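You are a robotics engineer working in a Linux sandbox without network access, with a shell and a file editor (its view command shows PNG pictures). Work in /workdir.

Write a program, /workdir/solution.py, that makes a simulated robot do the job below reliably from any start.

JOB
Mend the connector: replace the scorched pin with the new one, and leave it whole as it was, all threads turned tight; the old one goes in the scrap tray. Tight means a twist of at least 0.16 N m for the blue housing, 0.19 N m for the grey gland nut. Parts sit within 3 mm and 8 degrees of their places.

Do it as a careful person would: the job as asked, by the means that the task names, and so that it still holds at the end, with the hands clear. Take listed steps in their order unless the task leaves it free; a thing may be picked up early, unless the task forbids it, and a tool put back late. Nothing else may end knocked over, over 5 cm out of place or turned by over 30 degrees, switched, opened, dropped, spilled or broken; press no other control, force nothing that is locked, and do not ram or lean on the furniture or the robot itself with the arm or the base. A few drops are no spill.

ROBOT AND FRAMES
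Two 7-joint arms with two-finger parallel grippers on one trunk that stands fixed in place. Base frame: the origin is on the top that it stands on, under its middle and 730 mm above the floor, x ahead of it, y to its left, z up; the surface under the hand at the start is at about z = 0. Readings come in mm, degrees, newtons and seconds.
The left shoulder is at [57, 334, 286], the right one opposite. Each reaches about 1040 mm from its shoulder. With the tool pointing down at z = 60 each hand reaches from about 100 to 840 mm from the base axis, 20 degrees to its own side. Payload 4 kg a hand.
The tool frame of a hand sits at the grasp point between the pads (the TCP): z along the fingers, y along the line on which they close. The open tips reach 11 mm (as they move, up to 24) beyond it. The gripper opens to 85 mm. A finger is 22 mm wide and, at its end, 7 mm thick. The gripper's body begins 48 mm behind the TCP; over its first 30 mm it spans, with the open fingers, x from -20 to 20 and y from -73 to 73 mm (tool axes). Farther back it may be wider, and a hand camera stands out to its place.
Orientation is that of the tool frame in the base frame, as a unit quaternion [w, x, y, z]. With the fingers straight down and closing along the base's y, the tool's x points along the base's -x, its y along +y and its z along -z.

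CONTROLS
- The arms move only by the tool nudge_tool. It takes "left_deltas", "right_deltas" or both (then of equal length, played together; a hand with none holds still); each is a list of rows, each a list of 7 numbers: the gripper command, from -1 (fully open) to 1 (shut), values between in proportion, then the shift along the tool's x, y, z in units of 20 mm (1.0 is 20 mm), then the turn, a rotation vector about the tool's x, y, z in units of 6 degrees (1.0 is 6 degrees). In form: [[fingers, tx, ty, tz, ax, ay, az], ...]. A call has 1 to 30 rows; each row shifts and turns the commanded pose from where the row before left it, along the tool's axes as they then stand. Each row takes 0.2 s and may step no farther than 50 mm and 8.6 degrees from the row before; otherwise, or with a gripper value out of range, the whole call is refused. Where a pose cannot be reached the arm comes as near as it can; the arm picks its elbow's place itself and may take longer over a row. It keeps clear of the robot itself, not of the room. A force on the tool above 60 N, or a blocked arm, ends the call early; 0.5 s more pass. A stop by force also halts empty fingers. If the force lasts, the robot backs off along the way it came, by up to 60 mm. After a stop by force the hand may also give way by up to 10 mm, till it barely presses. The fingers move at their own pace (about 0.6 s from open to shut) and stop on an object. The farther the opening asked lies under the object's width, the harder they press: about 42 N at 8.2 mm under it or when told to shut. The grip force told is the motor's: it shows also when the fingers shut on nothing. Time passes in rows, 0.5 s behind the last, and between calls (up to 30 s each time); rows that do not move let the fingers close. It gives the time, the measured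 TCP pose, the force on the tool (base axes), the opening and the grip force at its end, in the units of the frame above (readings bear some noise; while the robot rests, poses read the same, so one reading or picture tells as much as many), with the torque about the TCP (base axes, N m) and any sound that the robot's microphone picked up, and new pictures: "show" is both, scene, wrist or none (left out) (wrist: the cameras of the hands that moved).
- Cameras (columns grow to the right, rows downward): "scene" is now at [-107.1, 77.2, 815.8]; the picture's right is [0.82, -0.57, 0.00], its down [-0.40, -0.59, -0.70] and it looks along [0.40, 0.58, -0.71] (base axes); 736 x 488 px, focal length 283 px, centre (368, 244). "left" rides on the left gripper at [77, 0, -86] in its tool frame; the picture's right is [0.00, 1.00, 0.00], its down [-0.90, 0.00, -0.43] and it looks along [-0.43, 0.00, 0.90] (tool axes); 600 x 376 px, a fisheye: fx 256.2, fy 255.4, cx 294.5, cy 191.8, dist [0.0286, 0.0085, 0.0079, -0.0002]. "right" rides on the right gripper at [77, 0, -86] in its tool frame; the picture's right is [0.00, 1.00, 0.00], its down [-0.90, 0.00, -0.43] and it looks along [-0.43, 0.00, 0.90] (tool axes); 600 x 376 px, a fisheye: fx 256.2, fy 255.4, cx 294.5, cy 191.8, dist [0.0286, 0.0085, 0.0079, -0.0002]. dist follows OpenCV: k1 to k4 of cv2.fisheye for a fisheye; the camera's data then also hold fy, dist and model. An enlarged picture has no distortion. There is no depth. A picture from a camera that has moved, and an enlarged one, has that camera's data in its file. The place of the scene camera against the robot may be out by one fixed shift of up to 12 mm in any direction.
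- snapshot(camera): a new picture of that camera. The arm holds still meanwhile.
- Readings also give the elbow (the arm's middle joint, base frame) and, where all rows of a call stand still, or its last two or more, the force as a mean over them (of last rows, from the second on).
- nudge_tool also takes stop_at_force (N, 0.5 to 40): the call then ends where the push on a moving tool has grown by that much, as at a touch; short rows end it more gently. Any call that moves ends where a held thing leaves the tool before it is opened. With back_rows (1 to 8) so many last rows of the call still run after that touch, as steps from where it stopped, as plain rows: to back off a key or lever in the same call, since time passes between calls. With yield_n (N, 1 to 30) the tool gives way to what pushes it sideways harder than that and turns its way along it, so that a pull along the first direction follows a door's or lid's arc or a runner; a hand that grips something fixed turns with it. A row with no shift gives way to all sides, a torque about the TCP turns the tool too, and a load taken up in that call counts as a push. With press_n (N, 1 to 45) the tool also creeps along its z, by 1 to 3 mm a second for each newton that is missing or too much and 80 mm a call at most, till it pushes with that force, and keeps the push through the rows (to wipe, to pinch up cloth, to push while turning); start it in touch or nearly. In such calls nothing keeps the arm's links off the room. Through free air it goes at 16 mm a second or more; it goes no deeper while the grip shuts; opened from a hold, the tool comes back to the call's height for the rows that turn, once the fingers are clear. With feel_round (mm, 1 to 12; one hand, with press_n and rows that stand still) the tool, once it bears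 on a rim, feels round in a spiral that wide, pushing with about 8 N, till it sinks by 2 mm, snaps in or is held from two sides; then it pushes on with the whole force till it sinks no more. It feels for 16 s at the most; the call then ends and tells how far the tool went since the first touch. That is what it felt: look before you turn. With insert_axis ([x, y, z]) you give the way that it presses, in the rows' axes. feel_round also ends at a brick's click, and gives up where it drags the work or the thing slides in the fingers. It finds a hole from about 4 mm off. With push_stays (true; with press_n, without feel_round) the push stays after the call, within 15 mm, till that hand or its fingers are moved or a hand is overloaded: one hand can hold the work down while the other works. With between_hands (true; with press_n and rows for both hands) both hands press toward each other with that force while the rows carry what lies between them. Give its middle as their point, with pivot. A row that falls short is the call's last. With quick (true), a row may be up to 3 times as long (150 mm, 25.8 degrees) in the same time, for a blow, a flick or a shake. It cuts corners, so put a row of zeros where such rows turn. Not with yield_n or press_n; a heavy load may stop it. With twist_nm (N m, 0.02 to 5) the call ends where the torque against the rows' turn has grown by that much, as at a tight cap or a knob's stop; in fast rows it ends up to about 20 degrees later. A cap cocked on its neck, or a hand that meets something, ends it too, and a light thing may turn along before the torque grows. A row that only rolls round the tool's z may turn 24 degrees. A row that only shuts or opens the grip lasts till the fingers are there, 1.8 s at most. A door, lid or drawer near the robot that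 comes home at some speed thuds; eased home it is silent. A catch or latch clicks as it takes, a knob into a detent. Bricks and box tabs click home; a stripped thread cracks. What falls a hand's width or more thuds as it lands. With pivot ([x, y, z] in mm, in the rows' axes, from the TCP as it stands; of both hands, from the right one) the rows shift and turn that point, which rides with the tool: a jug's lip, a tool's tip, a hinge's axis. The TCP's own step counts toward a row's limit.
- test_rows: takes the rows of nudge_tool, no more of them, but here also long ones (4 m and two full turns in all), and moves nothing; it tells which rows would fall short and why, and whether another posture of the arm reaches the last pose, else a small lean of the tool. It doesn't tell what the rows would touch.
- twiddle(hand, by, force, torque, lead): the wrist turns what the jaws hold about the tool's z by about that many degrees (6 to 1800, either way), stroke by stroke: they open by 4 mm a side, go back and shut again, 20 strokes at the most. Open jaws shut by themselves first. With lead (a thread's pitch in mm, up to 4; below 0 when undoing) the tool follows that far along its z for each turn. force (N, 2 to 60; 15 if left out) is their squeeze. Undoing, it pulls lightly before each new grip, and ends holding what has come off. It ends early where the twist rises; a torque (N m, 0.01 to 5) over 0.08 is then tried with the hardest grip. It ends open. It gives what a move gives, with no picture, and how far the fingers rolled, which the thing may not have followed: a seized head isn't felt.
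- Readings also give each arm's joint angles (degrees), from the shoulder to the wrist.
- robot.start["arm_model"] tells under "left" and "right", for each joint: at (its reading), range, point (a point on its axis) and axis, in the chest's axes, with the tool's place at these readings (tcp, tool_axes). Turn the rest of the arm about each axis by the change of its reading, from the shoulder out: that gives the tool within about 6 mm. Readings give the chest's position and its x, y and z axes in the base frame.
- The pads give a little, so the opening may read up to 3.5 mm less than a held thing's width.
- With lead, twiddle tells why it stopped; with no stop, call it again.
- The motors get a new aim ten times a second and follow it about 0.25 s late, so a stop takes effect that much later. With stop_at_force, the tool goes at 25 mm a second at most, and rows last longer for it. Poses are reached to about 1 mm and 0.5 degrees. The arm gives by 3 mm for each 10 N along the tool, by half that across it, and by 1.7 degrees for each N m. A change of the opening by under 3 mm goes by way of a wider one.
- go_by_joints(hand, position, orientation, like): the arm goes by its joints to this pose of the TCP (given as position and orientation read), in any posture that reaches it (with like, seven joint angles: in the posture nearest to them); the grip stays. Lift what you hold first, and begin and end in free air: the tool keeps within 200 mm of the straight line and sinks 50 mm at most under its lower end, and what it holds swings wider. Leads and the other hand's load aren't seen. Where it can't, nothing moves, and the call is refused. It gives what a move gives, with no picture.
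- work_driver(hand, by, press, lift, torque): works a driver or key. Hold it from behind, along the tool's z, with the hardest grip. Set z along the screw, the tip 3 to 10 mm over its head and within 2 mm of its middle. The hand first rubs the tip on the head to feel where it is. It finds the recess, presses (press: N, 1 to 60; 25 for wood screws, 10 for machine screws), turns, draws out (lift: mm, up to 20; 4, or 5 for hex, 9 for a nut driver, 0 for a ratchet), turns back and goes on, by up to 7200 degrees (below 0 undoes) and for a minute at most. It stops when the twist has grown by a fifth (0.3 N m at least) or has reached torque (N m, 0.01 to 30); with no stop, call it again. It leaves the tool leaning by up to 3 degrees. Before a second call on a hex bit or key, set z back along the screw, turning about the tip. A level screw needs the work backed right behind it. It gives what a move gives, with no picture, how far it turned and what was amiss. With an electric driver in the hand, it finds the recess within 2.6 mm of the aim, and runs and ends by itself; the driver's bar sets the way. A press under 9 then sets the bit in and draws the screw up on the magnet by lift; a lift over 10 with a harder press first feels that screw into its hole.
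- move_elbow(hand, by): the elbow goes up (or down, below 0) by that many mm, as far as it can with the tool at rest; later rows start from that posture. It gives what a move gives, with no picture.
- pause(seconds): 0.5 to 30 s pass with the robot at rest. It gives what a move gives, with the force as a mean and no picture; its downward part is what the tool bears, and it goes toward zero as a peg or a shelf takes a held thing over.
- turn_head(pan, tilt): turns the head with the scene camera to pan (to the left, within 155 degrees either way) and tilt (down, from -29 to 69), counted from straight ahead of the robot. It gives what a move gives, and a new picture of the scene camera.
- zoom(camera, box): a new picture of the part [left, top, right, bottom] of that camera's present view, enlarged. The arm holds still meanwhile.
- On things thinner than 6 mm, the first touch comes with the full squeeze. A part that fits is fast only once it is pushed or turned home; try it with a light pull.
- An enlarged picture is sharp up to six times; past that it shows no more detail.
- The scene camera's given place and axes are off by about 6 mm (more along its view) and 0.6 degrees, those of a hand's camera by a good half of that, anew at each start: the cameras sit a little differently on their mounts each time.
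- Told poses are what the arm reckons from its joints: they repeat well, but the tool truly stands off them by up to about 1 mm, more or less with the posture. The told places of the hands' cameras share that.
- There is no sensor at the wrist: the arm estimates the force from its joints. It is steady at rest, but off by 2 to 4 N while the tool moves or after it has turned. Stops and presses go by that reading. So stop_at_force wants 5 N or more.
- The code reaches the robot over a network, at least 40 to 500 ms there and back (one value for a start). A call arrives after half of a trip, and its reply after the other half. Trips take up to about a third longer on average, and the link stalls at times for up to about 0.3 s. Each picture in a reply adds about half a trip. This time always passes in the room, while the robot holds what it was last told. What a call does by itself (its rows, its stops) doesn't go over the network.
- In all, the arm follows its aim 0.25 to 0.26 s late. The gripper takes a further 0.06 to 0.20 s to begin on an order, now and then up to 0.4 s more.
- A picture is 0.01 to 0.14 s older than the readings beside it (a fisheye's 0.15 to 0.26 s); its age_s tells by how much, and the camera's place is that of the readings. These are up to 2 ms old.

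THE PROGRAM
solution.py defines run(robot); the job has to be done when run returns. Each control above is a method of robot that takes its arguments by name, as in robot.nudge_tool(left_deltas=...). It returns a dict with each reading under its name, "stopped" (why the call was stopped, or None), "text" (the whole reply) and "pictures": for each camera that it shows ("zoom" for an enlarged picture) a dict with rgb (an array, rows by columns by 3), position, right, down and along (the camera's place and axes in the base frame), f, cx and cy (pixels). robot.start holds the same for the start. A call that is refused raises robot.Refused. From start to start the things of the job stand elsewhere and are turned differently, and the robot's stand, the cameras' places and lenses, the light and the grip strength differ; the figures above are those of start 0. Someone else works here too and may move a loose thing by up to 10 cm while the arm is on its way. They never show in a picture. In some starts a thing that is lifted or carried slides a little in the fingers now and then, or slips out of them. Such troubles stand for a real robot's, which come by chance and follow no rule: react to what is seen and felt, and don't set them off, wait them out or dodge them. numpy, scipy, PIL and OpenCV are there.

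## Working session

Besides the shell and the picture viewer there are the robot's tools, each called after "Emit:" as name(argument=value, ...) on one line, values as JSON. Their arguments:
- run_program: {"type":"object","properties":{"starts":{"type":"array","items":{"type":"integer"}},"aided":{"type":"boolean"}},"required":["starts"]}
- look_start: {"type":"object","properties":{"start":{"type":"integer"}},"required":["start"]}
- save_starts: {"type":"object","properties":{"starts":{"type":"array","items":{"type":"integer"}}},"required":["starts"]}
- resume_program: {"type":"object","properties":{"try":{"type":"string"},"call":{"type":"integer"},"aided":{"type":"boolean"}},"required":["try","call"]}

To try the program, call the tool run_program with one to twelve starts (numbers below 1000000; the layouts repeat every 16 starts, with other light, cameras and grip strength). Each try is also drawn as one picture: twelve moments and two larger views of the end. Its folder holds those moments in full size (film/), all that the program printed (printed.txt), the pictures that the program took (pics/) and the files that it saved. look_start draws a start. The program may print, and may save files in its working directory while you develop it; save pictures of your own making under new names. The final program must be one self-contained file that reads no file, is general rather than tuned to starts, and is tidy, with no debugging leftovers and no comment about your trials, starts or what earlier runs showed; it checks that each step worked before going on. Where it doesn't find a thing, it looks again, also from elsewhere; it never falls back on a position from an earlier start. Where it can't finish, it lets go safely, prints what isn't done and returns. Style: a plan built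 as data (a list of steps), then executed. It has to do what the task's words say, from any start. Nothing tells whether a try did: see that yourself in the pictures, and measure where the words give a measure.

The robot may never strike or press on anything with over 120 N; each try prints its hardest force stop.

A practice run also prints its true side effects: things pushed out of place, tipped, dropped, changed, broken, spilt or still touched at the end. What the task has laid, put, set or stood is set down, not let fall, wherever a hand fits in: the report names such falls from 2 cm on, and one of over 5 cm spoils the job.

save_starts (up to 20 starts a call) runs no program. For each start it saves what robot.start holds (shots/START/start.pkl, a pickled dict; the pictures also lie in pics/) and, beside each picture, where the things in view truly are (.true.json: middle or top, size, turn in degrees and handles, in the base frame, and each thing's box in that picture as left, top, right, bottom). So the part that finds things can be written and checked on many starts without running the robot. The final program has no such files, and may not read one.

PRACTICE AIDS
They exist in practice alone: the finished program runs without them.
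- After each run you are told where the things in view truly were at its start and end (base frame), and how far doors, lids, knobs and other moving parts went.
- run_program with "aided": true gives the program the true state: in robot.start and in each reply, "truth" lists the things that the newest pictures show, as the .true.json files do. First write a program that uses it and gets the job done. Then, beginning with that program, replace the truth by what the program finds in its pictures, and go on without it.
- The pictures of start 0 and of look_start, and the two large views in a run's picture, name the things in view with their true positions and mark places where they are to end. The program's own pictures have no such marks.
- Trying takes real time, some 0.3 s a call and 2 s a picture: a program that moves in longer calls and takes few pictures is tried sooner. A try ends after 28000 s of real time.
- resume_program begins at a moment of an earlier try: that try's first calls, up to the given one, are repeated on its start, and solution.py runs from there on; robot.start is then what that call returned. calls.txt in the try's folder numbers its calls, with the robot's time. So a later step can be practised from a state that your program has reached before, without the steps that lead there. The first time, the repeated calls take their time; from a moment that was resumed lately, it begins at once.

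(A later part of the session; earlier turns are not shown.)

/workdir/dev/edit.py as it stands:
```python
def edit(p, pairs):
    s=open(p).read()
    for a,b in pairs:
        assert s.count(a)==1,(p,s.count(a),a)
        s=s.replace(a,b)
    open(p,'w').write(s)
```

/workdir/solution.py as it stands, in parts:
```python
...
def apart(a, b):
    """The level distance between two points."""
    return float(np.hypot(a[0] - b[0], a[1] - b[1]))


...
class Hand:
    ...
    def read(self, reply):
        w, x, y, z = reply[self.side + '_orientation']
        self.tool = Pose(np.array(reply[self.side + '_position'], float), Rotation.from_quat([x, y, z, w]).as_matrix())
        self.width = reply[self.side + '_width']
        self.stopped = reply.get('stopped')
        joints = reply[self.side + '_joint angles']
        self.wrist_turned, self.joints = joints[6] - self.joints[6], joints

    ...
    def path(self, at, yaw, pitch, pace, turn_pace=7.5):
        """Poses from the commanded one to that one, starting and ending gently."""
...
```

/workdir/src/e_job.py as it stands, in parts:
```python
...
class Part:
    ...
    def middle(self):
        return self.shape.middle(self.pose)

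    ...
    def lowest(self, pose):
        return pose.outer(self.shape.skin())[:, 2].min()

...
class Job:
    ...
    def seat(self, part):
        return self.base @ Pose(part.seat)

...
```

```bash
cd /workdir && ./build.sh && wc -l solution.py && awk 'length>120' solution.py | head && cat src/e_job.py
```

```text
1566 solution.py
1566 solution.py

# ---------------------------------------------------------------- the job

BOARD_LEVEL = 10.       # the board's top, as a first guess
LEAD, THREAD = 3., 6.   # the housing's thread: its pitch and its length
FULL_THREAD = 360 * THREAD / LEAD
STROKE = 260.           # of the wrist when screwing
LEAN = -25.             # of the hand when it lays a part down, away from the shoulder
PITCHES = -25., 68.     # the hand's limits when it stands a part up
CLEARANCE = 15.         # between what travels and what it passes over
SLIDE = 22.             # how far a carried part may slide down before it leaves the fingers
UPRIGHT = 7.            # the greatest lean of a part that counts as standing
ATTEMPTS = 10


@dataclass
class Part:
    name: str
    shape: Shape
    grip: float             # the TCP's height over the foot when it is held
    width: float            # at the grip
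    opening: float          # of the fingers round it
    seat: np.ndarray        # its foot in the connector, from the board under the connector's middle
    depth: float            # how far it rises from its seat before it is free
    under: str = None       # the part that goes in before it
    lying: float = 90.      # its lean when it has fallen over
    pose: Pose = None       # where it was seen last
    held: Pose = None       # in the tool frame, while it is held
    facing: float = None    # its yaw before it was first taken out
    seated: bool = True     # it sits in the connector
    cocked: bool = False    # it sits on its thread, but not straight
    lost: bool = False      # it has to be looked for
    blocked: bool = False   # something keeps it out of the connector
    misses: int = 0         # failed tries at gripping it where it has fallen

    @property
    def grid(self):
        return float(np.clip(self.shape.radius / 10, 1.2, 2.5))

    @property
    def over(self):
        """The TCP's height over the foot at which the open fingers are clear of the part."""
        return self.shape.height + 12 + finger_reach(self.opening)

    @property
    def is_pin(self):
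        return self.shape.radius < 10

    @property
    def middle(self):
        return self.shape.middle(self.pose)

    @property
    def stands(self):
        return self.pose.lean <= UPRIGHT

    @property
    def pitch(self):
        """The hand's pitch at which the held part stands upright."""
        return float(np.degrees(np.arctan2(self.held.axis[0], -self.held.axis[2])))

    def spins(self, pose):
        """The pose at all turns about the part's axis that look different."""
        angles = sorted(range(-60, 60, 10), key=abs) if self.shape is KEEPER else [0]
        return [pose @ Pose(np.zeros(3), turn(UP * angle)) for angle in angles]

    def lowest(self, pose):
        return pose.outer(self.shape.skin())[:, 2].min()

    def resting(self, axes, point):
        """Its pose with those axes, its middle over the point and its lowest edge level with it."""
        pose = Pose(point - axes[:, 2] * self.shape.height / 2, axes)
        return pose.shifted(UP * (point[2] - self.lowest(pose)))

    def fallen(self, way, point):
        """Its pose when it lies on the point, its top end toward that heading."""
        return self.resting(turn(UP * way) @ turn([0, self.lying, 0]), point)


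GOOD_PINS = ANY_PIN.moved(PIN_PLACES[1] + UP * 22) + ANY_PIN.moved(PIN_PLACES[2] + UP * 22)
BASE = SHROUD + GOOD_PINS + EMPTY_HOLE


class Job:
    def __init__(self, robot):
        self.robot, self.hand = robot, None
        self.housing = Part('housing', HOUSING, 52, 54.5, 72, UP * 56, 56 + THREAD, 'liner')
        self.liner = Part('liner', LINER, 29, 41.7, 62, UP * 73, 22, 'keeper')
        self.keeper = Part('keeper', KEEPER, 43, 10, 24, UP * 68, 16, 'new pin', lying=126)
        self.old_pin = Part('scorched pin', OLD_PIN, 72, 8.8, 22, PIN_PLACES[0] + UP * 22, 42, lying=86)
        self.new_pin = Part('new pin', NEW_PIN, 72, 8.8, 22, PIN_PLACES[0] + UP * 22, 42, lying=86, seated=False)
        self.parts = {part.name: part for part in (self.housing, self.liner, self.keeper, self.old_pin, self.new_pin)}
        self.base = self.tray = self.block = self.floor = None
        self.views, self.thread_left = [], 0.
        self.snags = np.zeros((0, 3))   # points that the fingers keep off: edges on the board, and what they have met

    # ------------------------------------------------------------ what stands where

    @property
    def board(self):
        return self.base.at[2]

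    @property
    def load(self):
        return next((part for part in self.parts.values() if part.held), None)

    def seat(self, part):
        return self.base @ Pose(part.seat)

    def set_base(self, base):
        """Moves the connector, as it is known, with all that sits in it."""
        for part in self.parts.values():
            if part.seated:
                part.pose = base @ (self.base.inverse() @ part.pose if part.pose else Pose(part.seat))
        self.base = base

    def loose_solids(self, but=None):
        return [(part.shape, self.hand.tool @ part.held if part.held else part.pose)
                for part in self.parts.values() if part.pose and not part.lost and part is not but]

    def solids(self, but=None):
        """The shapes and poses of all known things, but for that part."""
        fixed = [(PLATE + BASE, self.base), (TRAY, self.tray), (BLOCK, self.block)]
        return [(shape, pose) for shape, pose in fixed if pose] + self.loose_solids(but)

    def skin(self, but=None):
        return np.vstack([pose.outer(shape.skin()) for shape, pose in self.solids(but)])

    def room_for_hand(self, skin, at, yaw, pitch, width):
        """The margin, up to 12 mm, that the hand has there from those points."""
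        points = Pose(at, tool_axes(yaw, pitch)).inner(skin)
        return next((margin for margin in (12, 8, 4, 1) if not hand_contains(points, width, margin).any()), 0)

    def best_yaw(self, part, pose):
        """The hand's yaw for gripping the part in that pose: clear of the neighbours, with a free view."""
        easy = usual = self.hand.easy_yaw
        if part.width < 20:
            usual = nearest_angle(self.base.yaw + 180, easy, 120 if part is self.keeper else 360)
            usual = usual if abs(usual - easy) < 140 else nearest_angle(usual, easy, 180)
        if apart(pose.at, self.base.at) < 20:
            return usual
        skin, at = self.skin(part), pose.at + UP * part.grip

        def merit(yaw):
            eye = (Pose(at + UP * 30, tool_axes(yaw)) @ self.hand.bracket).at
            sight = pose.at + np.linspace(.15, .8, 12)[:, None] * (eye - pose.at)
            hidden = np.linalg.norm(skin[:, None] - sight, axis=-1).min() < part.shape.radius
            room = self.room_for_hand(np.vstack([skin, self.snags]), at, yaw, 0, part.opening)
            return room - 3 * hidden - abs(yaw - usual) / 90

        return max([usual, *(easy + np.arange(-120, 121, 15))], key=merit)

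    def free_spots(self, part, wish):
        """Bare places on the board near the connector, the best first, if possible with that much room all round."""
        points, room = self.floor
        gaps = np.min([np.linalg.norm((points - pose.at)[:, :2], axis=1) - shape.radius
                       for shape, pose in self.solids(part)[1:]], axis=0)
        fits = ((np.minimum(room, gaps) > max(part.shape.radius + 8, 28))
                & (np.linalg.norm((points - self.block.at)[:, :2], axis=1) > 130)
                & (np.linalg.norm((points - self.base.at)[:, :2], axis=1) > 100))
        if not fits.any():
            raise Trouble(f'there is no room on the board for the {part.name}')
        cramped = np.maximum(wish - room, 0) + np.maximum(part.shape.radius + 40 - gaps, 0)
        cost, spots = np.linalg.norm(points - self.base.at, axis=1) + 5 * cramped, []
        while fits.any():
            spots.append(points[fits][cost[fits].argmin()])
            fits &= np.linalg.norm(points - spots[-1], axis=1) > 25
        return spots

    # ------------------------------------------------------------ moving about

    def hang(self, pitch):
        """How far the hand and its load reach below the TCP."""
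        points = hand_corners(self.hand.asked_width if not self.load else self.load.width)
        if self.load:
            points = np.vstack([points, self.load.held.outer(self.load.shape.skin())])
        return -(points @ tool_axes(0, pitch)[2]).min()

    def safe_level(self, start, end, pitch):
        """The TCP's height that clears all things along the way."""
        skin = self.skin(self.load)
        way = start[:2] + np.linspace(0, 1, 12)[:, None] * (end - start)[:2]
        near = np.linalg.norm(skin[:, None, :2] - way, axis=-1).min(1) < 60 + 2 * max(abs(pitch), abs(self.hand.pitch))
        top = skin[near, 2].max(initial=self.board + 35)
        return top + CLEARANCE + SLIDE * bool(self.load) + max(self.hang(lean) for lean in (self.hand.pitch, 0, pitch))

    def fly_over(self, at, yaw, pitch=0.):
        """Goes up, across and down to that pose, or to the safe level over it."""
        hand = self.hand
        level = self.safe_level(hand.aim.at, at, pitch)
        pace = 18. if self.load else 28.
        if hand.aim.at[2] < level - 2:
            hand.move(at_height(hand.aim.at, level), pace=pace)
        if abs(hand.pitch) > 25 and abs(yaw - hand.yaw) > 25:
            hand.move(pitch=0)
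        if abs(pitch) > 25 and abs(yaw - hand.yaw) > 25:
            hand.move(yaw=yaw)
        at = at_height(at, max(at[2], level))
        if np.linalg.norm(at - hand.aim.at) > 2 or np.hypot(yaw - hand.yaw, pitch - hand.pitch) > 1:
            hand.move(at, yaw, pitch, pace)

    def lower(self, at, pace=5.):
        """Goes straight to a point close by, where nothing should be met."""
        hand = self.hand
        for _ in range(2):
            if np.linalg.norm(at - hand.aim.at) > 1 and not hand.feel(at - hand.aim.at, pace, 10.):
                tips = [[0, side * (hand.width / 2 + 4), finger_reach(hand.width) - 2] for side in (-1, 1)]
                self.snags = np.vstack([self.snags, hand.tool.outer(tips)])
                hand.move(hand.aim.at + UP * 10)
                raise Trouble('something is in the way of the hand')

    def rise(self):
        """Lifts the hand straight up, above all that may stand on the board."""
        hand = self.hand
        level = self.board + 190 + self.hang(hand.pitch)
        if hand.aim.at[2] < level - 2:
            hand.feel(UP * (level - hand.aim.at[2]), 5., 15.)

    def overview(self, point, yaw):
        """Puts the camera high over the point, with the fingers out of its way."""
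        self.rise()
        self.fly_over(at_height(point, self.hand.aim.at[2]), yaw)
        if not self.load and self.hand.asked_width < 85:
            self.hand.fingers(85)

    # ------------------------------------------------------------ looking

    def remeasure(self, part, rise=.4):
        """Looks at the part where it is thought to be; tells whether it is there."""
        threaded = part.seated and part is self.housing
        view = self.hand.look(part.middle, part.shape.radius + 28)
        if part.seated and not threaded and not self.refit_base(view):
            return False
        guesses = [self.seat(part).shifted(UP * rise) for rise in (0, 3, 6)] if threaded else [part.pose]
        others, spin, rise = self.solids(part), 3. * (part is self.keeper), 3. if threaded else rise
        guesses += [found.pose for guess in guesses for found in scan(view, part.shape, guess, 6, part.grid, others)]
        guesses = [spun for guess in guesses for spun in part.spins(guess)]
        straight, leaning = (best_fit(fit([view], part.shape, guess, [3, 3, rise, play, play, spin], 3., others)
                                      for guess in guesses) for play in (1.5 * (part is self.liner), 4.))
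        leans = leaning.quality > straight.quality + .15
        pose, quality = leaning if leans else straight
        if quality < (.62 if part.is_pin else .52) or pose.lean > UPRIGHT:
            return False
        part.cocked = threaded and leans
        if threaded and not leans:
            self.set_base(self.base.shifted(at_height(pose.at - self.base.at, 0)))
        part.pose = upright(pose.at, pose.yaw)
        return True

    def refit_base(self, view):
        """Measures the open connector anew; tells whether it is still about where it was."""
        others = self.solids()[1:]
        found = fit([view], BASE, self.base, [1.5, 1.5, .1, 0, 0, 1.5], 2.5, others)
        if found.quality > .6:
            self.set_base(Pose(at_height(found.pose.at, self.board), found.pose.axes))
        return found.quality > .6

    def keeper_is_bare(self, view):
        """Whether the keeper's red plate shows, which the liner should hide."""
        plate = self.keeper.pose.outer([17 * heading(angle) + UP * 5 for angle in range(0, 360, 10)])
        plate = plate[view.sees(plate, [(HOUSING, self.housing.pose)])]
        return len(plate) > 3 and redness(view.colours(plate[None])).mean() > .2

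    def find_base(self):
        """Looks for the open connector round where it stood."""
        for yaw in self.hand.easy_yaw + np.array([0, 90, -90]):
            self.overview(self.base.at + UP * 56, yaw)
            shape = sum((part.shape.moved(self.base.inner(part.pose.at))
                         for part in self.parts.values() if part.seated), BASE)
            ranked = scan(self.hand.look(self.base.at + UP * 56, 140), shape, self.base, 120, 2.)
            if not ranked:
                continue
            view = self.hand.look(ranked[0].pose.at + UP * 64, 45)
            guesses = [upright(ranked[0].pose.at, self.base.yaw + turned) for turned in range(-48, 49, 8)]
            best = best_fit(fit([view], shape, guess, [4, 4, .1, 0, 0, 5], 4.) for guess in guesses)
            if best.quality > .6:
                self.set_base(Pose(at_height(best.pose.at, self.board), best.pose.axes))
                return
        raise Trouble('the connector is not to be seen')

    def rests(self, part, point, radius):
        """Groups of poses that a lost part may have come to, each pose with a radius to search."""
        spins = [turn(UP * spin) for spin in range(0, 120, 15 if part is self.keeper else 120)]
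        seats = [self.seat(part).at] + [self.block.at + 2 * UP] * (part is self.new_pin)
        seats = [seat for seat in seats if apart(seat, point) < radius]
        yield [(Pose(seat + UP * rise, axes), 6) for seat in seats for rise in range(0, 45, 6) for axes in spins]
        yield [(part.resting(axes, point), radius) for axes in spins]
        for leans, shares in (((10, 20, 30), (0, .2, .4, .6, .8, 1)), ((45,), (-.5, -.15, .2, .6))):
            tilts = [turn(lean * heading(way)) for lean in leans for way in range(0, 360, max(600 // lean, 20))]
            yield [(part.resting(tilt @ axes, seat + UP * part.depth * share), 19)
< truncated lines 294-597 >
... if not spot:
                if not self.refit_base(view):
                    self.find_base()
                    raise Trouble('the connector was not where it had been')
                if part is self.housing and self.keeper_is_bare(view):
                    part.blocked = True
                    raise Trouble('the liner is no longer in its place')
                goal = self.seat(part).shifted(thread + nudge)
            at, yaw, pitch = self.stance(part, goal.at, yaw)
            hand.move(at_height(at, max(at[2] + depth + 4, hand.aim.at[2])), yaw, pitch, 8)
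            halts = [depth + 4, 5] if depth and part.width > 20 else [depth + 4]
            for halt in halts:
                if not hand.feel(UP * (at[2] + halt - hand.aim.at[2]), 4., 9.):
                    break
                hand.settle(part.held.at, goal.at, 2. if spot else .45)
            else:
                hand.feel(-UP * (halts[-1] + 6), 2.5)
            self.check_hold()
            high = part.pose.at[2] - goal.at[2] - 4.2 * (abs(pitch) > 12)
            off = 0. if spot else apart(part.pose.at, self.seat(part).at)
            if high < 1.8 and off < 2.5 and (part is not self.housing or high + off < 2.4):
                break
            hand.move(self.stance(part, at_height(part.pose.at, goal.at[2] + depth + 10), yaw)[0], pace=6)
            if spot:
                self.floor[1][np.linalg.norm(self.floor[0] - spot.at, axis=1) < 50] = 0
                raise Trouble('the place on the board is taken')
        else:
            part.blocked = True
            raise Trouble(f'the {part.name} does not go in')
        part.pose = upright(part.pose.at, part.pose.yaw)
        self.let_go()
        part.seated = not spot
        if not self.remeasure(part, 2.) or part.pose.at[2] > goal.at[2] + 2:
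            part.lost = True
            raise Trouble(f'the {part.name} does not sit where it was put')

    def let_go(self):
        hand, part = self.hand, self.load
        hand.fingers(part.opening)
        part.held = None
        hand.move(hand.aim.at - hand.aim.axis * (part.over - part.grip), pace=12)

    # ------------------------------------------------------------ the steps

    def find_connector(self):
        """Finds the connector from afar, then goes round it to calibrate the hand's camera on it."""
        foot = BOARD_LEVEL + self.housing.seat[2]
        sightings = [] if self.hand else [View(picture) for picture in self.robot.start['pictures'].values()]
        pans = [0, 50, -50, 100, -100]
        while True:
            guess, quality = best_fit(found for view in sightings for found in blue_housings(view, foot))
            if quality > .33:
                break
            if not pans:
                raise Trouble('the connector is not to be seen')
            sightings = [View(self.robot.turn_head(pan=pans.pop(0), tilt=45)['pictures']['scene'])]
        hand = self.hand = self.hand or Hand(self.robot, 'left' if guess.at[1] > 0 else 'right')
        hand.fingers(85)
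        hand.move(at_height(guess.at, max(hand.aim.at[2], foot + 240)), pitch=0)
        hand.note_posture()
        hand.move(guess.at + UP * 200, hand.easy_yaw + 135)
        guess, quality = best_fit(scan(hand.snapshot(), HOUSING, guess, 140, 2.5))
        if quality < .35:
            raise Trouble('the connector is not where it seemed to be')
        close, self.views = [], []
        for turned, pitch in ((135, 0), (45, 0), (45, 22), (-45, 22), (-45, 0), (-135, 0)):
            yaw = hand.easy_yaw + turned
            hand.move(guess.at + UP * 125 + heading(yaw) * pitch * .8, yaw, pitch)
            close.append(hand.look(guess.at + UP * 55, 55))
            if not pitch:
                self.views.append(hand.snapshot())
        hand.mount, pose, quality = calibrate(close, HOUSING, guess)
        if quality < .7:
            hand.mount = None
            raise Trouble('the views of the connector do not agree')
        for view in self.views:
            view.correct(hand.mount)
        self.set_base(upright(pose.at - self.housing.seat, hand.easy_yaw + 180))

    def survey(self):
        """Finds the tray, the new pin and the bare part of the board."""
        hand, views = self.hand, self.views
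        if not views:
            for turned in (-135, -45, 45, 135):
                self.fly_over(self.base.at + UP * 230, hand.easy_yaw + turned)
                views.append(hand.snapshot())
        self.views = []
        self.floor = points, room = bare_board(views, self.base.at)
        self.snags = points[room < 4] + UP * PLATE.height
        trays = [(apart(tray.at, view.camera.at), tray) for view in views
                 for tray in [find_tray(view, self.base.at, 320)] if tray]
        if not trays:
            raise Trouble('the scrap tray is not to be seen')
        self.tray = min(trays, key=lambda entry: entry[0])[1]
        stocked, others = NEW_PIN + BLOCK.moved(-2 * UP), [(HOUSING, self.housing.pose)]
        middle = upright(self.base.at + 2 * UP)
        guesses = [found.pose for view in views for found in scan(view, stocked, middle, 240, 1.3, others)[:6]]

        def agreement(pose):
            fits = ranking(scan(view, stocked, pose, 1.3, 1.3, others) for view in views)
            return sum(found.quality for found in fits[:3])

        for guess in sorted(guesses, key=agreement, reverse=True):
            if np.linalg.norm(points - guess.at, axis=1).min() > 20:
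                continue
            self.block, self.new_pin.pose = guess.shifted(-2 * UP), guess
            self.fly_over(guess.at + UP * 150, hand.easy_yaw)
            if self.remeasure(self.new_pin):
                self.block = self.new_pin.pose.shifted(-2 * UP)
                return
        self.block = self.new_pin.pose = None
        raise Trouble('the new pin is not to be seen')

    def park(self, name):
        part = self.parts[name]
        if part.lost:
            self.search(part)
        if part.held or not part.stands or apart(part.pose.at, self.base.at) < 95:
            self.take(part)
            self.put(part, upright(self.free_spots(part, 95 if part is self.housing else 40)[0]))

    def tell_pins(self):
        """Finds how the pins stand, and which of them is the scorched one."""
        self.fly_over(self.base.at + UP * 135, self.hand.easy_yaw)
        self.hand.fingers(self.liner.opening)
        view = self.hand.look(self.base.at + UP * 75, 42)
        shape = SHROUD + GOOD_PINS + ANY_PIN.moved(self.old_pin.seat) + KEEPER.moved(self.keeper.seat)
        best = best_fit(fit([view], shape, upright(self.base.at, yaw), [2, 2, .1, 0, 0, 6]) for yaw in range(0, 120, 8))
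        if best.quality < .6:
            self.find_base()
            raise Trouble('the pins are not to be seen')
        cap = np.array([2.7 * heading(angle) + UP * 84 for angle in range(0, 360, 30)])
        shine = [np.median(view.colours(best.pose.outer(place + cap)[None])[0, :, :2].sum(-1)) for place in PIN_PLACES]
        if min(shine) > .65 * np.median(shine):
            self.hand.easy_yaw += 25
            raise Trouble('no pin looks scorched')
        self.set_base(upright(at_height(best.pose.at, self.board), best.pose.yaw + 120 * int(np.argmin(shine))))

    def look_at_tray(self):
        for turned in (35, -35, 0):
            self.fly_over(self.tray.at + UP * 160, self.hand.easy_yaw + turned, LEAN)
            tray = find_tray(self.hand.snapshot(), self.tray.at, 200)
            if tray:
                self.tray = tray
                return
        raise Trouble('the scrap tray is not to be seen')

    def scrap(self, name):
        """Lays the pin down flat in the tray."""
        hand, pin = self.hand, self.parts[name]
        if not pin.seated and not pin.held and apart(pin.middle, self.tray.at) < 70 and self.lies_in_tray(pin):
            return
        self.take(pin)
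        self.look_at_tray()
        self.check_hold()
        yaws = sorted(hand.easy_yaw + np.arange(-90, 91, 7.5),
                      key=lambda yaw: abs(nearest_angle(yaw - self.tray.yaw, 0, 180)) + abs(yaw - hand.easy_yaw) / 2)
        floor = self.tray.at + UP * TRAY_FLOOR
        yaw = next((yaw for margin in (12, 4) for yaw in yaws if self.can_lay(pin, floor, yaw, LEAN, margin)), None)
        if yaw is None:
            raise Trouble('there is no way to lay the pin in the tray')
        self.lay(pin, floor, yaw, LEAN)
        if not self.lies_in_tray(pin):
            raise Trouble('the scorched pin is not in the tray')

    def lies_in_tray(self, pin):
        self.look_at_tray()
        view, floor = self.hand.look(self.tray.at, 75), self.tray.at + UP * TRAY_FLOOR
        guesses = [pin.fallen(way, floor) for way in range(0, 360, 8)]
        pose, quality = best_fit(ranking(scan(view, pin.shape, guess, 40, 2.) for guess in guesses))
        pin.lost = quality < .45 or (np.abs(self.tray.inner(pin.shape.middle(pose))[:2]) > TRAY_SIZE / 2 - 5).any()
        if not pin.lost:
            pin.pose = pose
        return not pin.lost

    def install(self, name):
        """Puts the part into the connector; if it has not gone in, the part under it is seen to first."""
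        part = self.parts[name]
        if part.under:
            if part.blocked:
                self.park(name)
                self.parts[part.under].lost, part.blocked = True, False
            self.install(part.under)
        if part.lost:
            self.search(part)
        if not self.is_in(part):
            self.take(part)
            self.put(part)
        if not self.is_in(part):
            raise Trouble(f'the {part.name} does not sit straight')

    def is_in(self, part):
        """Whether the part sits straight in the connector; the housing, at least on the start of its thread."""
        high = part.pose.at[2] - self.seat(part).at[2] - THREAD * (part is self.housing)
        return part.seated and not part.held and not part.cocked and high < 2

    def surround(self, height, opening):
        """Brings the open fingers round the connector, that high over the housing's foot."""
        hand, housing = self.hand, self.housing
        self.hover(housing, hand.easy_yaw + STROKE / 2)
        at = housing.pose.at + UP * height
        hand.fingers(opening)
        hand.move(at_height(at, hand.aim.at[2]))
        self.lower(at)
        hand.settle(np.zeros(3), at, .6)

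    def twist_tight(self, squeeze, torque, lead):
        """Turns on with a light squeeze, so that the holder stays; tells whether the twist has been reached."""
        hand, housing = self.hand, self.housing
        for force in (squeeze, squeeze, squeeze, squeeze, 2 * squeeze, 3 * squeeze):
            hand.twiddle(by=40, force=force, torque=torque, lead=lead)
            if hand.stopped:
                break
        tight = 'torque' in (hand.stopped or '')
        hand.fingers(housing.opening)
        self.hover(housing, hand.yaw)
        return tight

    def tighten_housing(self):
        hand, housing = self.hand, self.housing
        self.install(housing.name)
        self.surround(housing.grip, housing.opening)
        while self.thread_left > 90:
            start, angle = hand.yaw, (self.thread_left - 70) / np.ceil((self.thread_left - 70) / STROKE)
            hand.fingers(0)
            stuck = not hand.twist(angle, LEAD) and start - hand.yaw < 30
            self.thread_left = 0. if stuck else self.thread_left - (start - hand.yaw)
            self.wind(hand.easy_yaw + STROKE / 2)
        housing.pose = self.seat(housing)
        tight = self.twist_tight(8, .3, LEAD)
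        if housing.cocked or housing.pose.at[2] > self.seat(housing).at[2] + 3:
            self.take(housing)
            raise Trouble('the housing has not gone home on its thread')
        if not tight:
            raise Trouble('the twist does not rise')

    def tighten_nut(self):
        self.surround(self.housing.shape.height + 6, 52)
        if not self.twist_tight(13, .3, 2):
            raise Trouble('the twist does not rise')

    def stand_clear(self):
        self.hand.move(at_height(self.hand.aim.at, self.board + 280))

    # ------------------------------------------------------------ after trouble

    def recover(self):
        """Takes note of a lost load, and lifts an empty hand out of the work."""
        if not self.hand or not self.base:
            return
        hand = self.hand
        try:
            self.check_grip()
        except Trouble as trouble:
            print(f'  {trouble}')
        if not self.load:
            hand.resync()
            hand.feel(UP * max(self.safe_level(hand.aim.at, hand.aim.at, hand.pitch) - hand.aim.at[2], 5), 5., 15.)
        if hand.cramped and not (self.load and self.load.seated):
            hand.feel(UP * max(self.board + 300 - hand.aim.at[2], 5), 10., 15.)
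            hand.relax(self.base.at + UP * 300)

    def give_up(self):
        """Sets down what is held, and stands clear."""
        part = self.load
        if part and not part.seated and not part.is_pin:
            try:
                self.put(part, upright(self.free_spots(part, 40)[0]))
            except (Trouble, self.robot.Refused):
                self.recover()
        if self.load:
            self.hand.feel(-UP * (self.hand.aim.at[2] - self.board), 4.)
            self.let_go()
        if self.base:
            self.stand_clear()


PLAN = [
    ('find the connector', Job.find_connector),
    ('find the tray, the new pin and room to work', Job.survey),
    ('unscrew the housing and set it aside', Job.park, 'housing'),
    ('set aside the liner with the cord clamp', Job.park, 'liner'),
    ('tell which pin is scorched', Job.tell_pins),
    ('set aside the pin keeper', Job.park, 'keeper'),
    ('lay the scorched pin in the scrap tray', Job.scrap, 'scorched pin'),
    ('put in the new pin', Job.install, 'new pin'),
    ('put back the pin keeper', Job.install, 'keeper'),
    ('put back the liner with the cord clamp', Job.install, 'liner'),
    ('put back the housing', Job.install, 'housing'),
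    ('screw the housing tight', Job.tighten_housing),
    ('screw the gland nut tight', Job.tighten_nut),
    ('stand clear', Job.stand_clear),
]


def carry_out(job, title, action, *arguments):
    """Does one step of the plan, trying again after trouble; tells whether it is done."""
    for attempt in range(ATTEMPTS):
        try:
            if attempt:
                job.recover()
            action(job, *arguments)
            return True
        except (Trouble, job.robot.Refused, ValueError) as trouble:
            print(f'{title}: {trouble}')
    return False


def run(robot):
    job = Job(robot)
    for number, step in enumerate(PLAN):
        if not carry_out(job, *step):
            carry_out(job, 'let go', Job.give_up)
            print('Not done: ' + '; '.join(title for title, *_ in PLAN[number:-1]))
            return
    print('The connector is mended and the scorched pin lies in the scrap tray.')
```

```bash
cd /workdir && sed -n 286,450p src/e_job.py
```

```text
        yield [(Pose(seat + UP * rise, axes), 6) for seat in seats for rise in range(0, 45, 6) for axes in spins]
        yield [(part.resting(axes, point), radius) for axes in spins]
        for leans, shares in (((10, 20, 30), (0, .2, .4, .6, .8, 1)), ((45,), (-.5, -.15, .2, .6))):
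            tilts = [turn(lean * heading(way)) for lean in leans for way in range(0, 360, max(600 // lean, 20))]
            yield [(part.resting(tilt @ axes, seat + UP * part.depth * share), 19)
                   for seat, tilt, share, axes in product(seats, tilts, shares, spins[::2])]
        yield [(part.fallen(way, seat + UP * part.depth), 50) for seat in seats for way in range(0, 360, 10)]
        for floor in (point, at_height(point, 0)):
            yield [(part.fallen(way, floor), radius) for way in range(0, 360, 10)]

    def twins(self, part):
        """Points along the other pins, if the part is a pin."""
        pins = [self.base @ Pose(place + UP * 22) for place in PIN_PLACES[1:]]
        points = [pose.outer(UP * z) for pose in pins for z in (46, 53, 60)]
        if part is self.new_pin:
            points += [self.old_pin.pose.outer(UP * z) for z in range(0, 63, 4)]
        return np.array(points)[:None if part.is_pin else 0]

    def sight(self, part, point, radius, others):
        """The best fit of the part from where the hand stands, and the enlarged picture of it."""
        wide, best = self.hand.look(point + UP * 30, radius + 30), (Fit(None, 0.), None)
        from_afar = BRASS_PIN if part is self.new_pin else part.shape
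        spread = [*part.grid * np.array([2.2, 2.2, 3.5, 2.5, 2.5]), 6]
        for guesses in self.rests(part, point, radius):
            for pose in suspects(wide, from_afar, guesses, others, self.twins(part)):
                view = self.hand.look(part.shape.middle(pose), 55)
                for reach in np.geomspace(3 * part.grid, 2, 4):
                    pose, quality = fit([view], part.shape, pose, spread, reach, others)
                if quality > best[0].quality and part.lowest(pose) > self.board - 16:
                    best = Fit(pose, quality), view
                if best[0].quality > .8:
                    return best
        return best

    def search(self, part):
        """Looks for a part that is not where it was, and makes sure of it from a second side."""
        hand, point = self.hand, at_height(part.middle, self.board)
        part.lost = True
        others = [(BASE, self.base), (BLOCK, self.block), *self.loose_solids(part)]
        for radius, first, second in ((125, 0, 80), (125, 120, 40), (210, -120, -40), (210, -60, -130)):
            self.overview(point, hand.easy_yaw + first)
            (pose, quality), view = self.sight(part, point, radius, others)
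            if quality > .55:
                self.overview(part.shape.middle(pose), hand.easy_yaw + second)
                views = [view, hand.look(part.shape.middle(pose), 65)]
                pose, quality = triangulate(views, part.shape, pose, part.grid, others)
                if quality > .62:
                    break
        else:
            raise Trouble(f'the {part.name} is not to be seen')
        seat = self.seat(part).at
        yaw = nearest_angle(pose.yaw, part.pose.yaw, 120) if part is self.keeper else part.pose.yaw
        part.pose, part.lost = pose if pose.lean > UPRIGHT else upright(pose.at, yaw), False
        part.seated = part.stands and apart(pose.at, seat) < 6 and pose.at[2] > seat[2] - 6
        if part is self.new_pin and part.stands and pose.at[2] < self.board + 6:
            self.block = part.pose.shifted(-2 * UP)

    def check_grip(self):
        part = self.load
        if part and self.hand.width < part.width - 4:
            part.pose, part.held, part.lost = self.hand.tool @ part.held, None, True
            self.robot.pause(seconds=1.5)
            raise Trouble(f'the {part.name} slipped out of the fingers')

    def check_hold(self, below=0.):
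        """Measures how the held part sits in the fingers; gives the picture, which shows that much more below it."""
        self.check_grip()
        hand, part = self.hand, self.load
        middle = (hand.tool @ part.held).outer(UP * (part.shape.height * .4 - below / 2))
        view = hand.look(middle, part.shape.radius + 26 + below / 4)
        others, spread = self.solids(part), [3, .7, 4, .5, 4, 3. * (part is self.keeper)]

        def best_of(guesses):
            return best_fit(fit([view], part.shape, guess, spread, 3., others, view.tool.axes) for guess in guesses)

        best = best_of(part.spins(view.tool @ part.held))
        if best.quality < .75:
            slid = best_of(view.tool @ Pose(UP * slide, turn([0, lean, 0])) @ part.held
                           for slide, lean in product(np.arange(-3, SLIDE, 3), range(-10, 11, 5)))
            best = best_fit([best, slid, best_of(part.spins(slid.pose))])
        if best.quality > .55:
            part.held = view.tool.inverse() @ best.pose
        else:
            hand.fingers(0)
            self.check_grip()
        part.pose = view.tool @ part.held
        return view

    # ------------------------------------------------------------ handling

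    def hover(self, part, yaw=None):
        """Brings the open hand over the part and measures the part from there."""
        hand = self.hand
        for _ in range(4):
            if part.lost:
                self.search(part)
            if not part.stands:
                raise Trouble(f'the {part.name} does not stand upright')
            before = part.pose
            self.fly_over(before.at + UP * part.over, self.best_yaw(part, before) if yaw is None else yaw)
            if abs(hand.asked_width - part.opening) > 1:
                hand.fingers(part.opening)
            if self.remeasure(part):
                if apart(part.pose.at, before.at) < 5:
                    return
            elif part.seated and apart(before.at, self.seat(part).at) < 8:
                part.lost = True
                self.find_base()
                part.lost = apart(part.pose.at, before.at) < 4
            else:
                part.lost = True
        raise Trouble(f'the {part.name} cannot be measured')

    def fallen_grips(self, part, pose, to_stand, margin=1):
        """Ways to grip a leaning or lying part: at a slant, so as to stand it up, or else from straight above."""
        hand, skin, reach = self.hand, self.skin(part), finger_reach(part.width) - 10
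        heights, opening = [part.grip - reach], part.opening
        if not to_stand:
            heights, opening = part.shape.height * np.array([.45, .25, .85]), min(opening, 2 * part.width)
            skin = skin[skin[:, 2] > self.board + PLATE.height]
        grips = []
        for height in heights:
            for side in sorted((1, -1), key=lambda side: -(side * pose.axis) @ heading(hand.easy_yaw)):
                yaw = nearest_angle(bearing(side * pose.axis), hand.easy_yaw)
                pitch = float(np.clip(side * pose.lean, LEAN, -LEAN)) * to_stand
                axes = tool_axes(yaw, pitch)
                at = pose.outer(UP * height) - axes[:, 2] * reach
                at[2] = max(at[2], part.lowest(pose) + 1 - (hand_corners(part.width) @ axes[2]).min())
                room = min(self.room_for_hand(skin, at + UP * rise, yaw, pitch, opening) for rise in range(0, 60, 10))
                can_stand = PITCHES[0] < pitch - side * pose.lean < PITCHES[1]
                if (room >= margin and (can_stand or not to_stand)
                        and hand.reaches((at + UP * 100, yaw, pitch), (at, yaw, pitch))):
                    grips.append((at, yaw, pitch, opening))
                    break
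        return grips

    def grasp_fallen(self, part):
        """Grips a part that is not upright, in another way after each miss."""
        hand = self.hand
        grips = self.fallen_grips(part, part.pose, True) + self.fallen_grips(part, part.pose, False)
        part.lost = True
        if not grips:
            raise Trouble(f'the {part.name} lies where the hand cannot get at it')
        at, yaw, pitch, opening = grips[part.misses % len(grips)]
        part.misses += 1
        hand.fingers(opening)
        self.fly_over(at + UP * 40, yaw, pitch)
        self.lower(at + UP * 8)
        hand.settle(np.zeros(3), at, .8)
        if not hand.feel(-UP * (13 if part.is_pin and part.pose.lean > 60 else 8), 2., 7.):
            hand.move(hand.tool.at + UP * .5)
        self.close_on(part)

    def grasp(self, part, yaw=None):
        hand = self.hand
        self.hover(part, yaw)
        at = part.pose.at + UP * part.grip
        hand.move(at_height(at, hand.aim.at[2]))
        self.lower(at)
        hand.settle(np.zeros(3), at, .6)
        self.close_on(part)

    def close_on(self, part):
        hand = self.hand
        hand.fingers(0)
```

```bash
cd /workdir && sed -n 450,602p src/e_job.py
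```

```text
        hand.fingers(0)
        if abs(hand.width - part.width) > 4:
            hand.fingers(part.opening)
            hand.move(hand.aim.at + UP * 25)
            raise Trouble(f'the fingers did not close on the {part.name}')
        part.held, part.lost, part.misses = hand.tool.inverse() @ part.pose, False, 0
        part.held.at[1] = 0.
        if part.facing is None:
            part.facing = part.pose.yaw

    def wind(self, yaw):
        """Lets go of the housing and turns the open hand round it to that yaw."""
        hand = self.hand
        if abs(hand.yaw - yaw) > 5:
            hand.fingers(self.housing.opening)
            hand.move(yaw=yaw)
            hand.settle(np.zeros(3), self.base.at, .6)

    def unscrew(self):
        """Undoes the held housing stroke by stroke, until a light pull finds it free."""
        hand, housing = self.hand, self.housing
        home = self.seat(housing).at[2]
        risen = housing.pose.at[2] - home
        risen = max(risen, THREAD) if self.thread_left >= FULL_THREAD else risen
        for _ in range(10):
            stroke, start = STROKE, hand.aim.at
            if risen > THREAD - .5:
                housing.held = hand.tool.inverse() @ upright(at_height(housing.pose.at, home + risen))
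                self.thread_left = FULL_THREAD
                if hand.feel(UP * 8, .7, 7.):
                    return
                self.check_grip()
                hand.move(start, pace=2)
                stroke, risen = STROKE / 4, THREAD
            self.wind(hand.easy_yaw - STROKE / 2)
            if hand.asked_width:
                hand.fingers(0)
            if not hand.twist(-stroke, LEAD):
                raise Trouble(hand.stopped or 'the arm fell short')
            risen += LEAD * stroke / 360
        raise Trouble('the housing does not come off its thread')

    def take(self, part):
        """Gets the part into the hand, so that it can be held upright, and lifts it free."""
        hand = self.hand
        if part.lost:
            self.search(part)
        screwed = part is self.housing and part.seated
        if not part.held and not part.stands:
            self.grasp_fallen(part)
        elif not part.held:
            self.grasp(part, hand.easy_yaw - STROKE / 2 if screwed else None)
        if screwed:
            self.unscrew()
        pose = hand.tool @ part.held
        free = self.board + 30 * (apart(pose.at, self.block.at) < 30)
        if apart(pose.at, self.base.at) < 30 and pose.at[2] > self.board + 15:
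            free = self.seat(part).at[2] + part.depth
        rise = free + CLEARANCE - part.lowest(pose)
        if not hand.feel(UP * max(rise, 8), 5., 12.):
            self.check_grip()
            raise Trouble(f'the {part.name} is caught')
        part.seated = False
        self.check_hold()
        if part is not self.old_pin and not PITCHES[0] - 4 < part.pitch < PITCHES[1] + 4:
            self.lay_aside(part)
            raise Trouble(f'the {part.name} had to be laid down for a better grip')

    def laying_arc(self, part, point, yaw, pitch):
        """The TCP's way that lays the part on the point; an upright pin is stood on its tip and swung down about it."""
        axes = tool_axes(yaw, pitch)
        axis, reach = axes @ part.held.axis, part.held.inner(UP * 17)[2]
        toward = heading(yaw) * np.sign(axis @ heading(yaw))
        tilt = np.arctan2(axis @ toward, axis[2])
        if part is not self.old_pin or tilt > np.radians(55):
            at = at_height(point - axes @ part.shape.middle(part.held), point[2] + self.hang(pitch))
            return [at + UP * rise for rise in np.linspace(3, -2, 4)]
        tip = point + UP * 1.5 - toward * part.shape.height / 2
        return [tip + reach * (toward * np.sin(angle) + UP * np.cos(angle)) - axes @ part.held.outer(UP * reach)
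                for angle in np.linspace(tilt, np.radians(74), 14)]

    def can_lay(self, part, point, yaw, pitch, margin):
        """Whether the hand can lay the part there, that clear of all that is higher than the tray."""
        skin, arc = self.skin(part), self.laying_arc(part, point, yaw, pitch)
        skin = skin[skin[:, 2] > point[2] + TRAY.height]
        stances = [(at, yaw, pitch) for at in (arc[0], arc[len(arc) // 2], arc[-1])]
        return (all(self.room_for_hand(skin, *stance, part.opening) >= margin for stance in stances)
                and self.hand.reaches(*stances))

    def lay(self, part, point, yaw, pitch):
        """Lays the held part down on the point."""
        hand, arc = self.hand, self.laying_arc(part, point, yaw, pitch)
        self.fly_over(arc[0] + UP * 30, yaw, pitch)
        self.check_grip()
        self.lower(arc[0] + UP * 3)
        hand.play([Pose(at, hand.aim.axes) for at in arc], stop_at_force=12.)
        part.pose = hand.tool @ part.held
        hand.fingers(part.opening)
        part.held, part.lost = None, True
        hand.move(hand.aim.at + UP * 30, pace=10)

    def lay_aside(self, part):
        """Lays a part that is held crosswise on the open board, pointing so that it can be stood up from there."""
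        pitch = float(np.clip(part.pitch - np.sign(part.pitch) * part.lying, LEAN, -LEAN))
        turns = 0, 45, -45, 90, -90, 135, -135, 170, -170
        for margin, point, turned in product((12, 4), self.free_spots(part, 60), turns):
            yaw = self.hand.easy_yaw + turned
            lying = part.resting(tool_axes(yaw, pitch) @ part.held.axes, point)
            if self.fallen_grips(part, lying, True, margin) and self.can_lay(part, point, yaw, pitch, margin):
                return self.lay(part, point, yaw, pitch)
        raise Trouble(f'there is no way to lay the {part.name} down')

    def stance(self, part, foot, yaw):
        """The hand's place, yaw and pitch that stand the part there; in the connector, turned as it was."""
        pitch = part.pitch * (abs(part.pitch) > .8)
        if part.name in ('keeper', 'liner') and apart(foot, self.base.at) < 20:
            facing = bearing(tool_axes(yaw, pitch) @ part.held.axes[:, 0])
            to_turn = (self.base.yaw if part is self.keeper else part.facing) - facing
            as_before = nearest_angle(yaw + to_turn, self.hand.easy_yaw)
            if abs(as_before - self.hand.easy_yaw) < 150 and abs(pitch) < 12:
                yaw = as_before
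            elif part is self.keeper:
                yaw += nearest_angle(to_turn, 0, 120)
        return foot - tool_axes(yaw, pitch) @ part.held.at, yaw, pitch

    def slanted_yaw(self, part, foot):
        """The yaw with the most room at which the arm can stand a part there that it holds at a slant."""
        hand, skin = self.hand, self.skin(part)
        stances = [self.stance(part, foot, hand.easy_yaw + turned) for turned in sorted(range(-165, 166, 15), key=abs)]
        for at, yaw, pitch in sorted(stances, key=lambda stance: -self.room_for_hand(skin, *stance, part.opening)):
            if hand.reaches((at + UP * 100, yaw, pitch), (at, yaw, pitch)):
                return yaw
        raise Trouble(f'the arm cannot stand the {part.name} up')

    def put(self, part, spot=None):
        """Sets the held part down on a spot of the board or, with none, into the connector."""
        hand = self.hand
        thread = UP * THREAD * (part is self.housing)
        goal = spot or self.seat(part).shifted(thread)
        depth = 0. if spot else part.depth - thread[2]
        yaw = self.best_yaw(part, goal) if abs(part.pitch) < 12 else self.slanted_yaw(part, goal.at)
        self.fly_over(*self.stance(part, goal.at + UP * (depth + CLEARANCE), yaw))
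        for nudge in ((0, 0, 0), (0, 0, 0), (1, 0, 0), (-1, 0, 0), (0, 1, 0), (0, -1, 0)):
            view = self.check_hold(0 if spot else 45)
            if not spot:
                if not self.refit_base(view):
                    self.find_base()
                    raise Trouble('the connector was not where it had been')
                if part is self.housing and self.keeper_is_bare(view):
                    part.blocked = True
                    raise Trouble('the liner is no longer in its place')
                goal = self.seat(part).shifted(thread + nudge)
            at, yaw, pitch = self.stance(part, goal.at, yaw)
```

```bash
cd /workdir && cp -r src src_v6 && python - <<'E'
import sys
sys.path.insert(0,'dev')
from edit import edit
edit('src/e_job.py', [
("""    def sight(self, part, point, radius, others):
""", """    def can_rest(self, part, pose):
        \"\"\"Whether the part can be in that pose: sunk neither in the board nor in the connector's holder.\"\"\"
        over_holder = apart(part.shape.middle(pose), self.base.at) < 25
        return part.lowest(pose) > max(self.board - 16, (self.seat(part).at[2] - 25) if over_holder else -np.inf)

    def sight(self, part, point, radius, others):
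"""),
("if quality > best[0].quality and part.lowest(pose) > self.board - 16:", "if quality > best[0].quality and self.can_rest(part, pose):"),
])
edit('src/e_job.py', [
("""        over_holder = apart(part.shape.middle(pose), self.base.at) < 25
        return part.lowest(pose) > max(self.board - 16, (self.seat(part).at[2] - 25) if over_holder else -np.inf)
""", """        if apart(part.shape.middle(pose), self.base.at) < 25:
            return part.lowest(pose) > self.seat(part).at[2] - 25
        return part.lowest(pose) > self.board - 16
""")])
E
./build.sh && awk 'length>120' solution.py | head; python -m pyflakes solution.py 2>&1 | head; python -c "import ast;ast.parse(open('solution.py').read())"; grep -n "open(\|print(\|truth\|pickle\|imwrite\|save" solution.py
```

```text
1572 solution.py
python3.13: No module named pyflakes
1511:            print(f'  {trouble}')
1561:            print(f'{title}: {trouble}')
1570:            print('Not done: ' + '; '.join(title for title, *_ in PLAN[number:-1]))
1572:    print('The connector is mended and the scorched pin lies in the scrap tray.')
```

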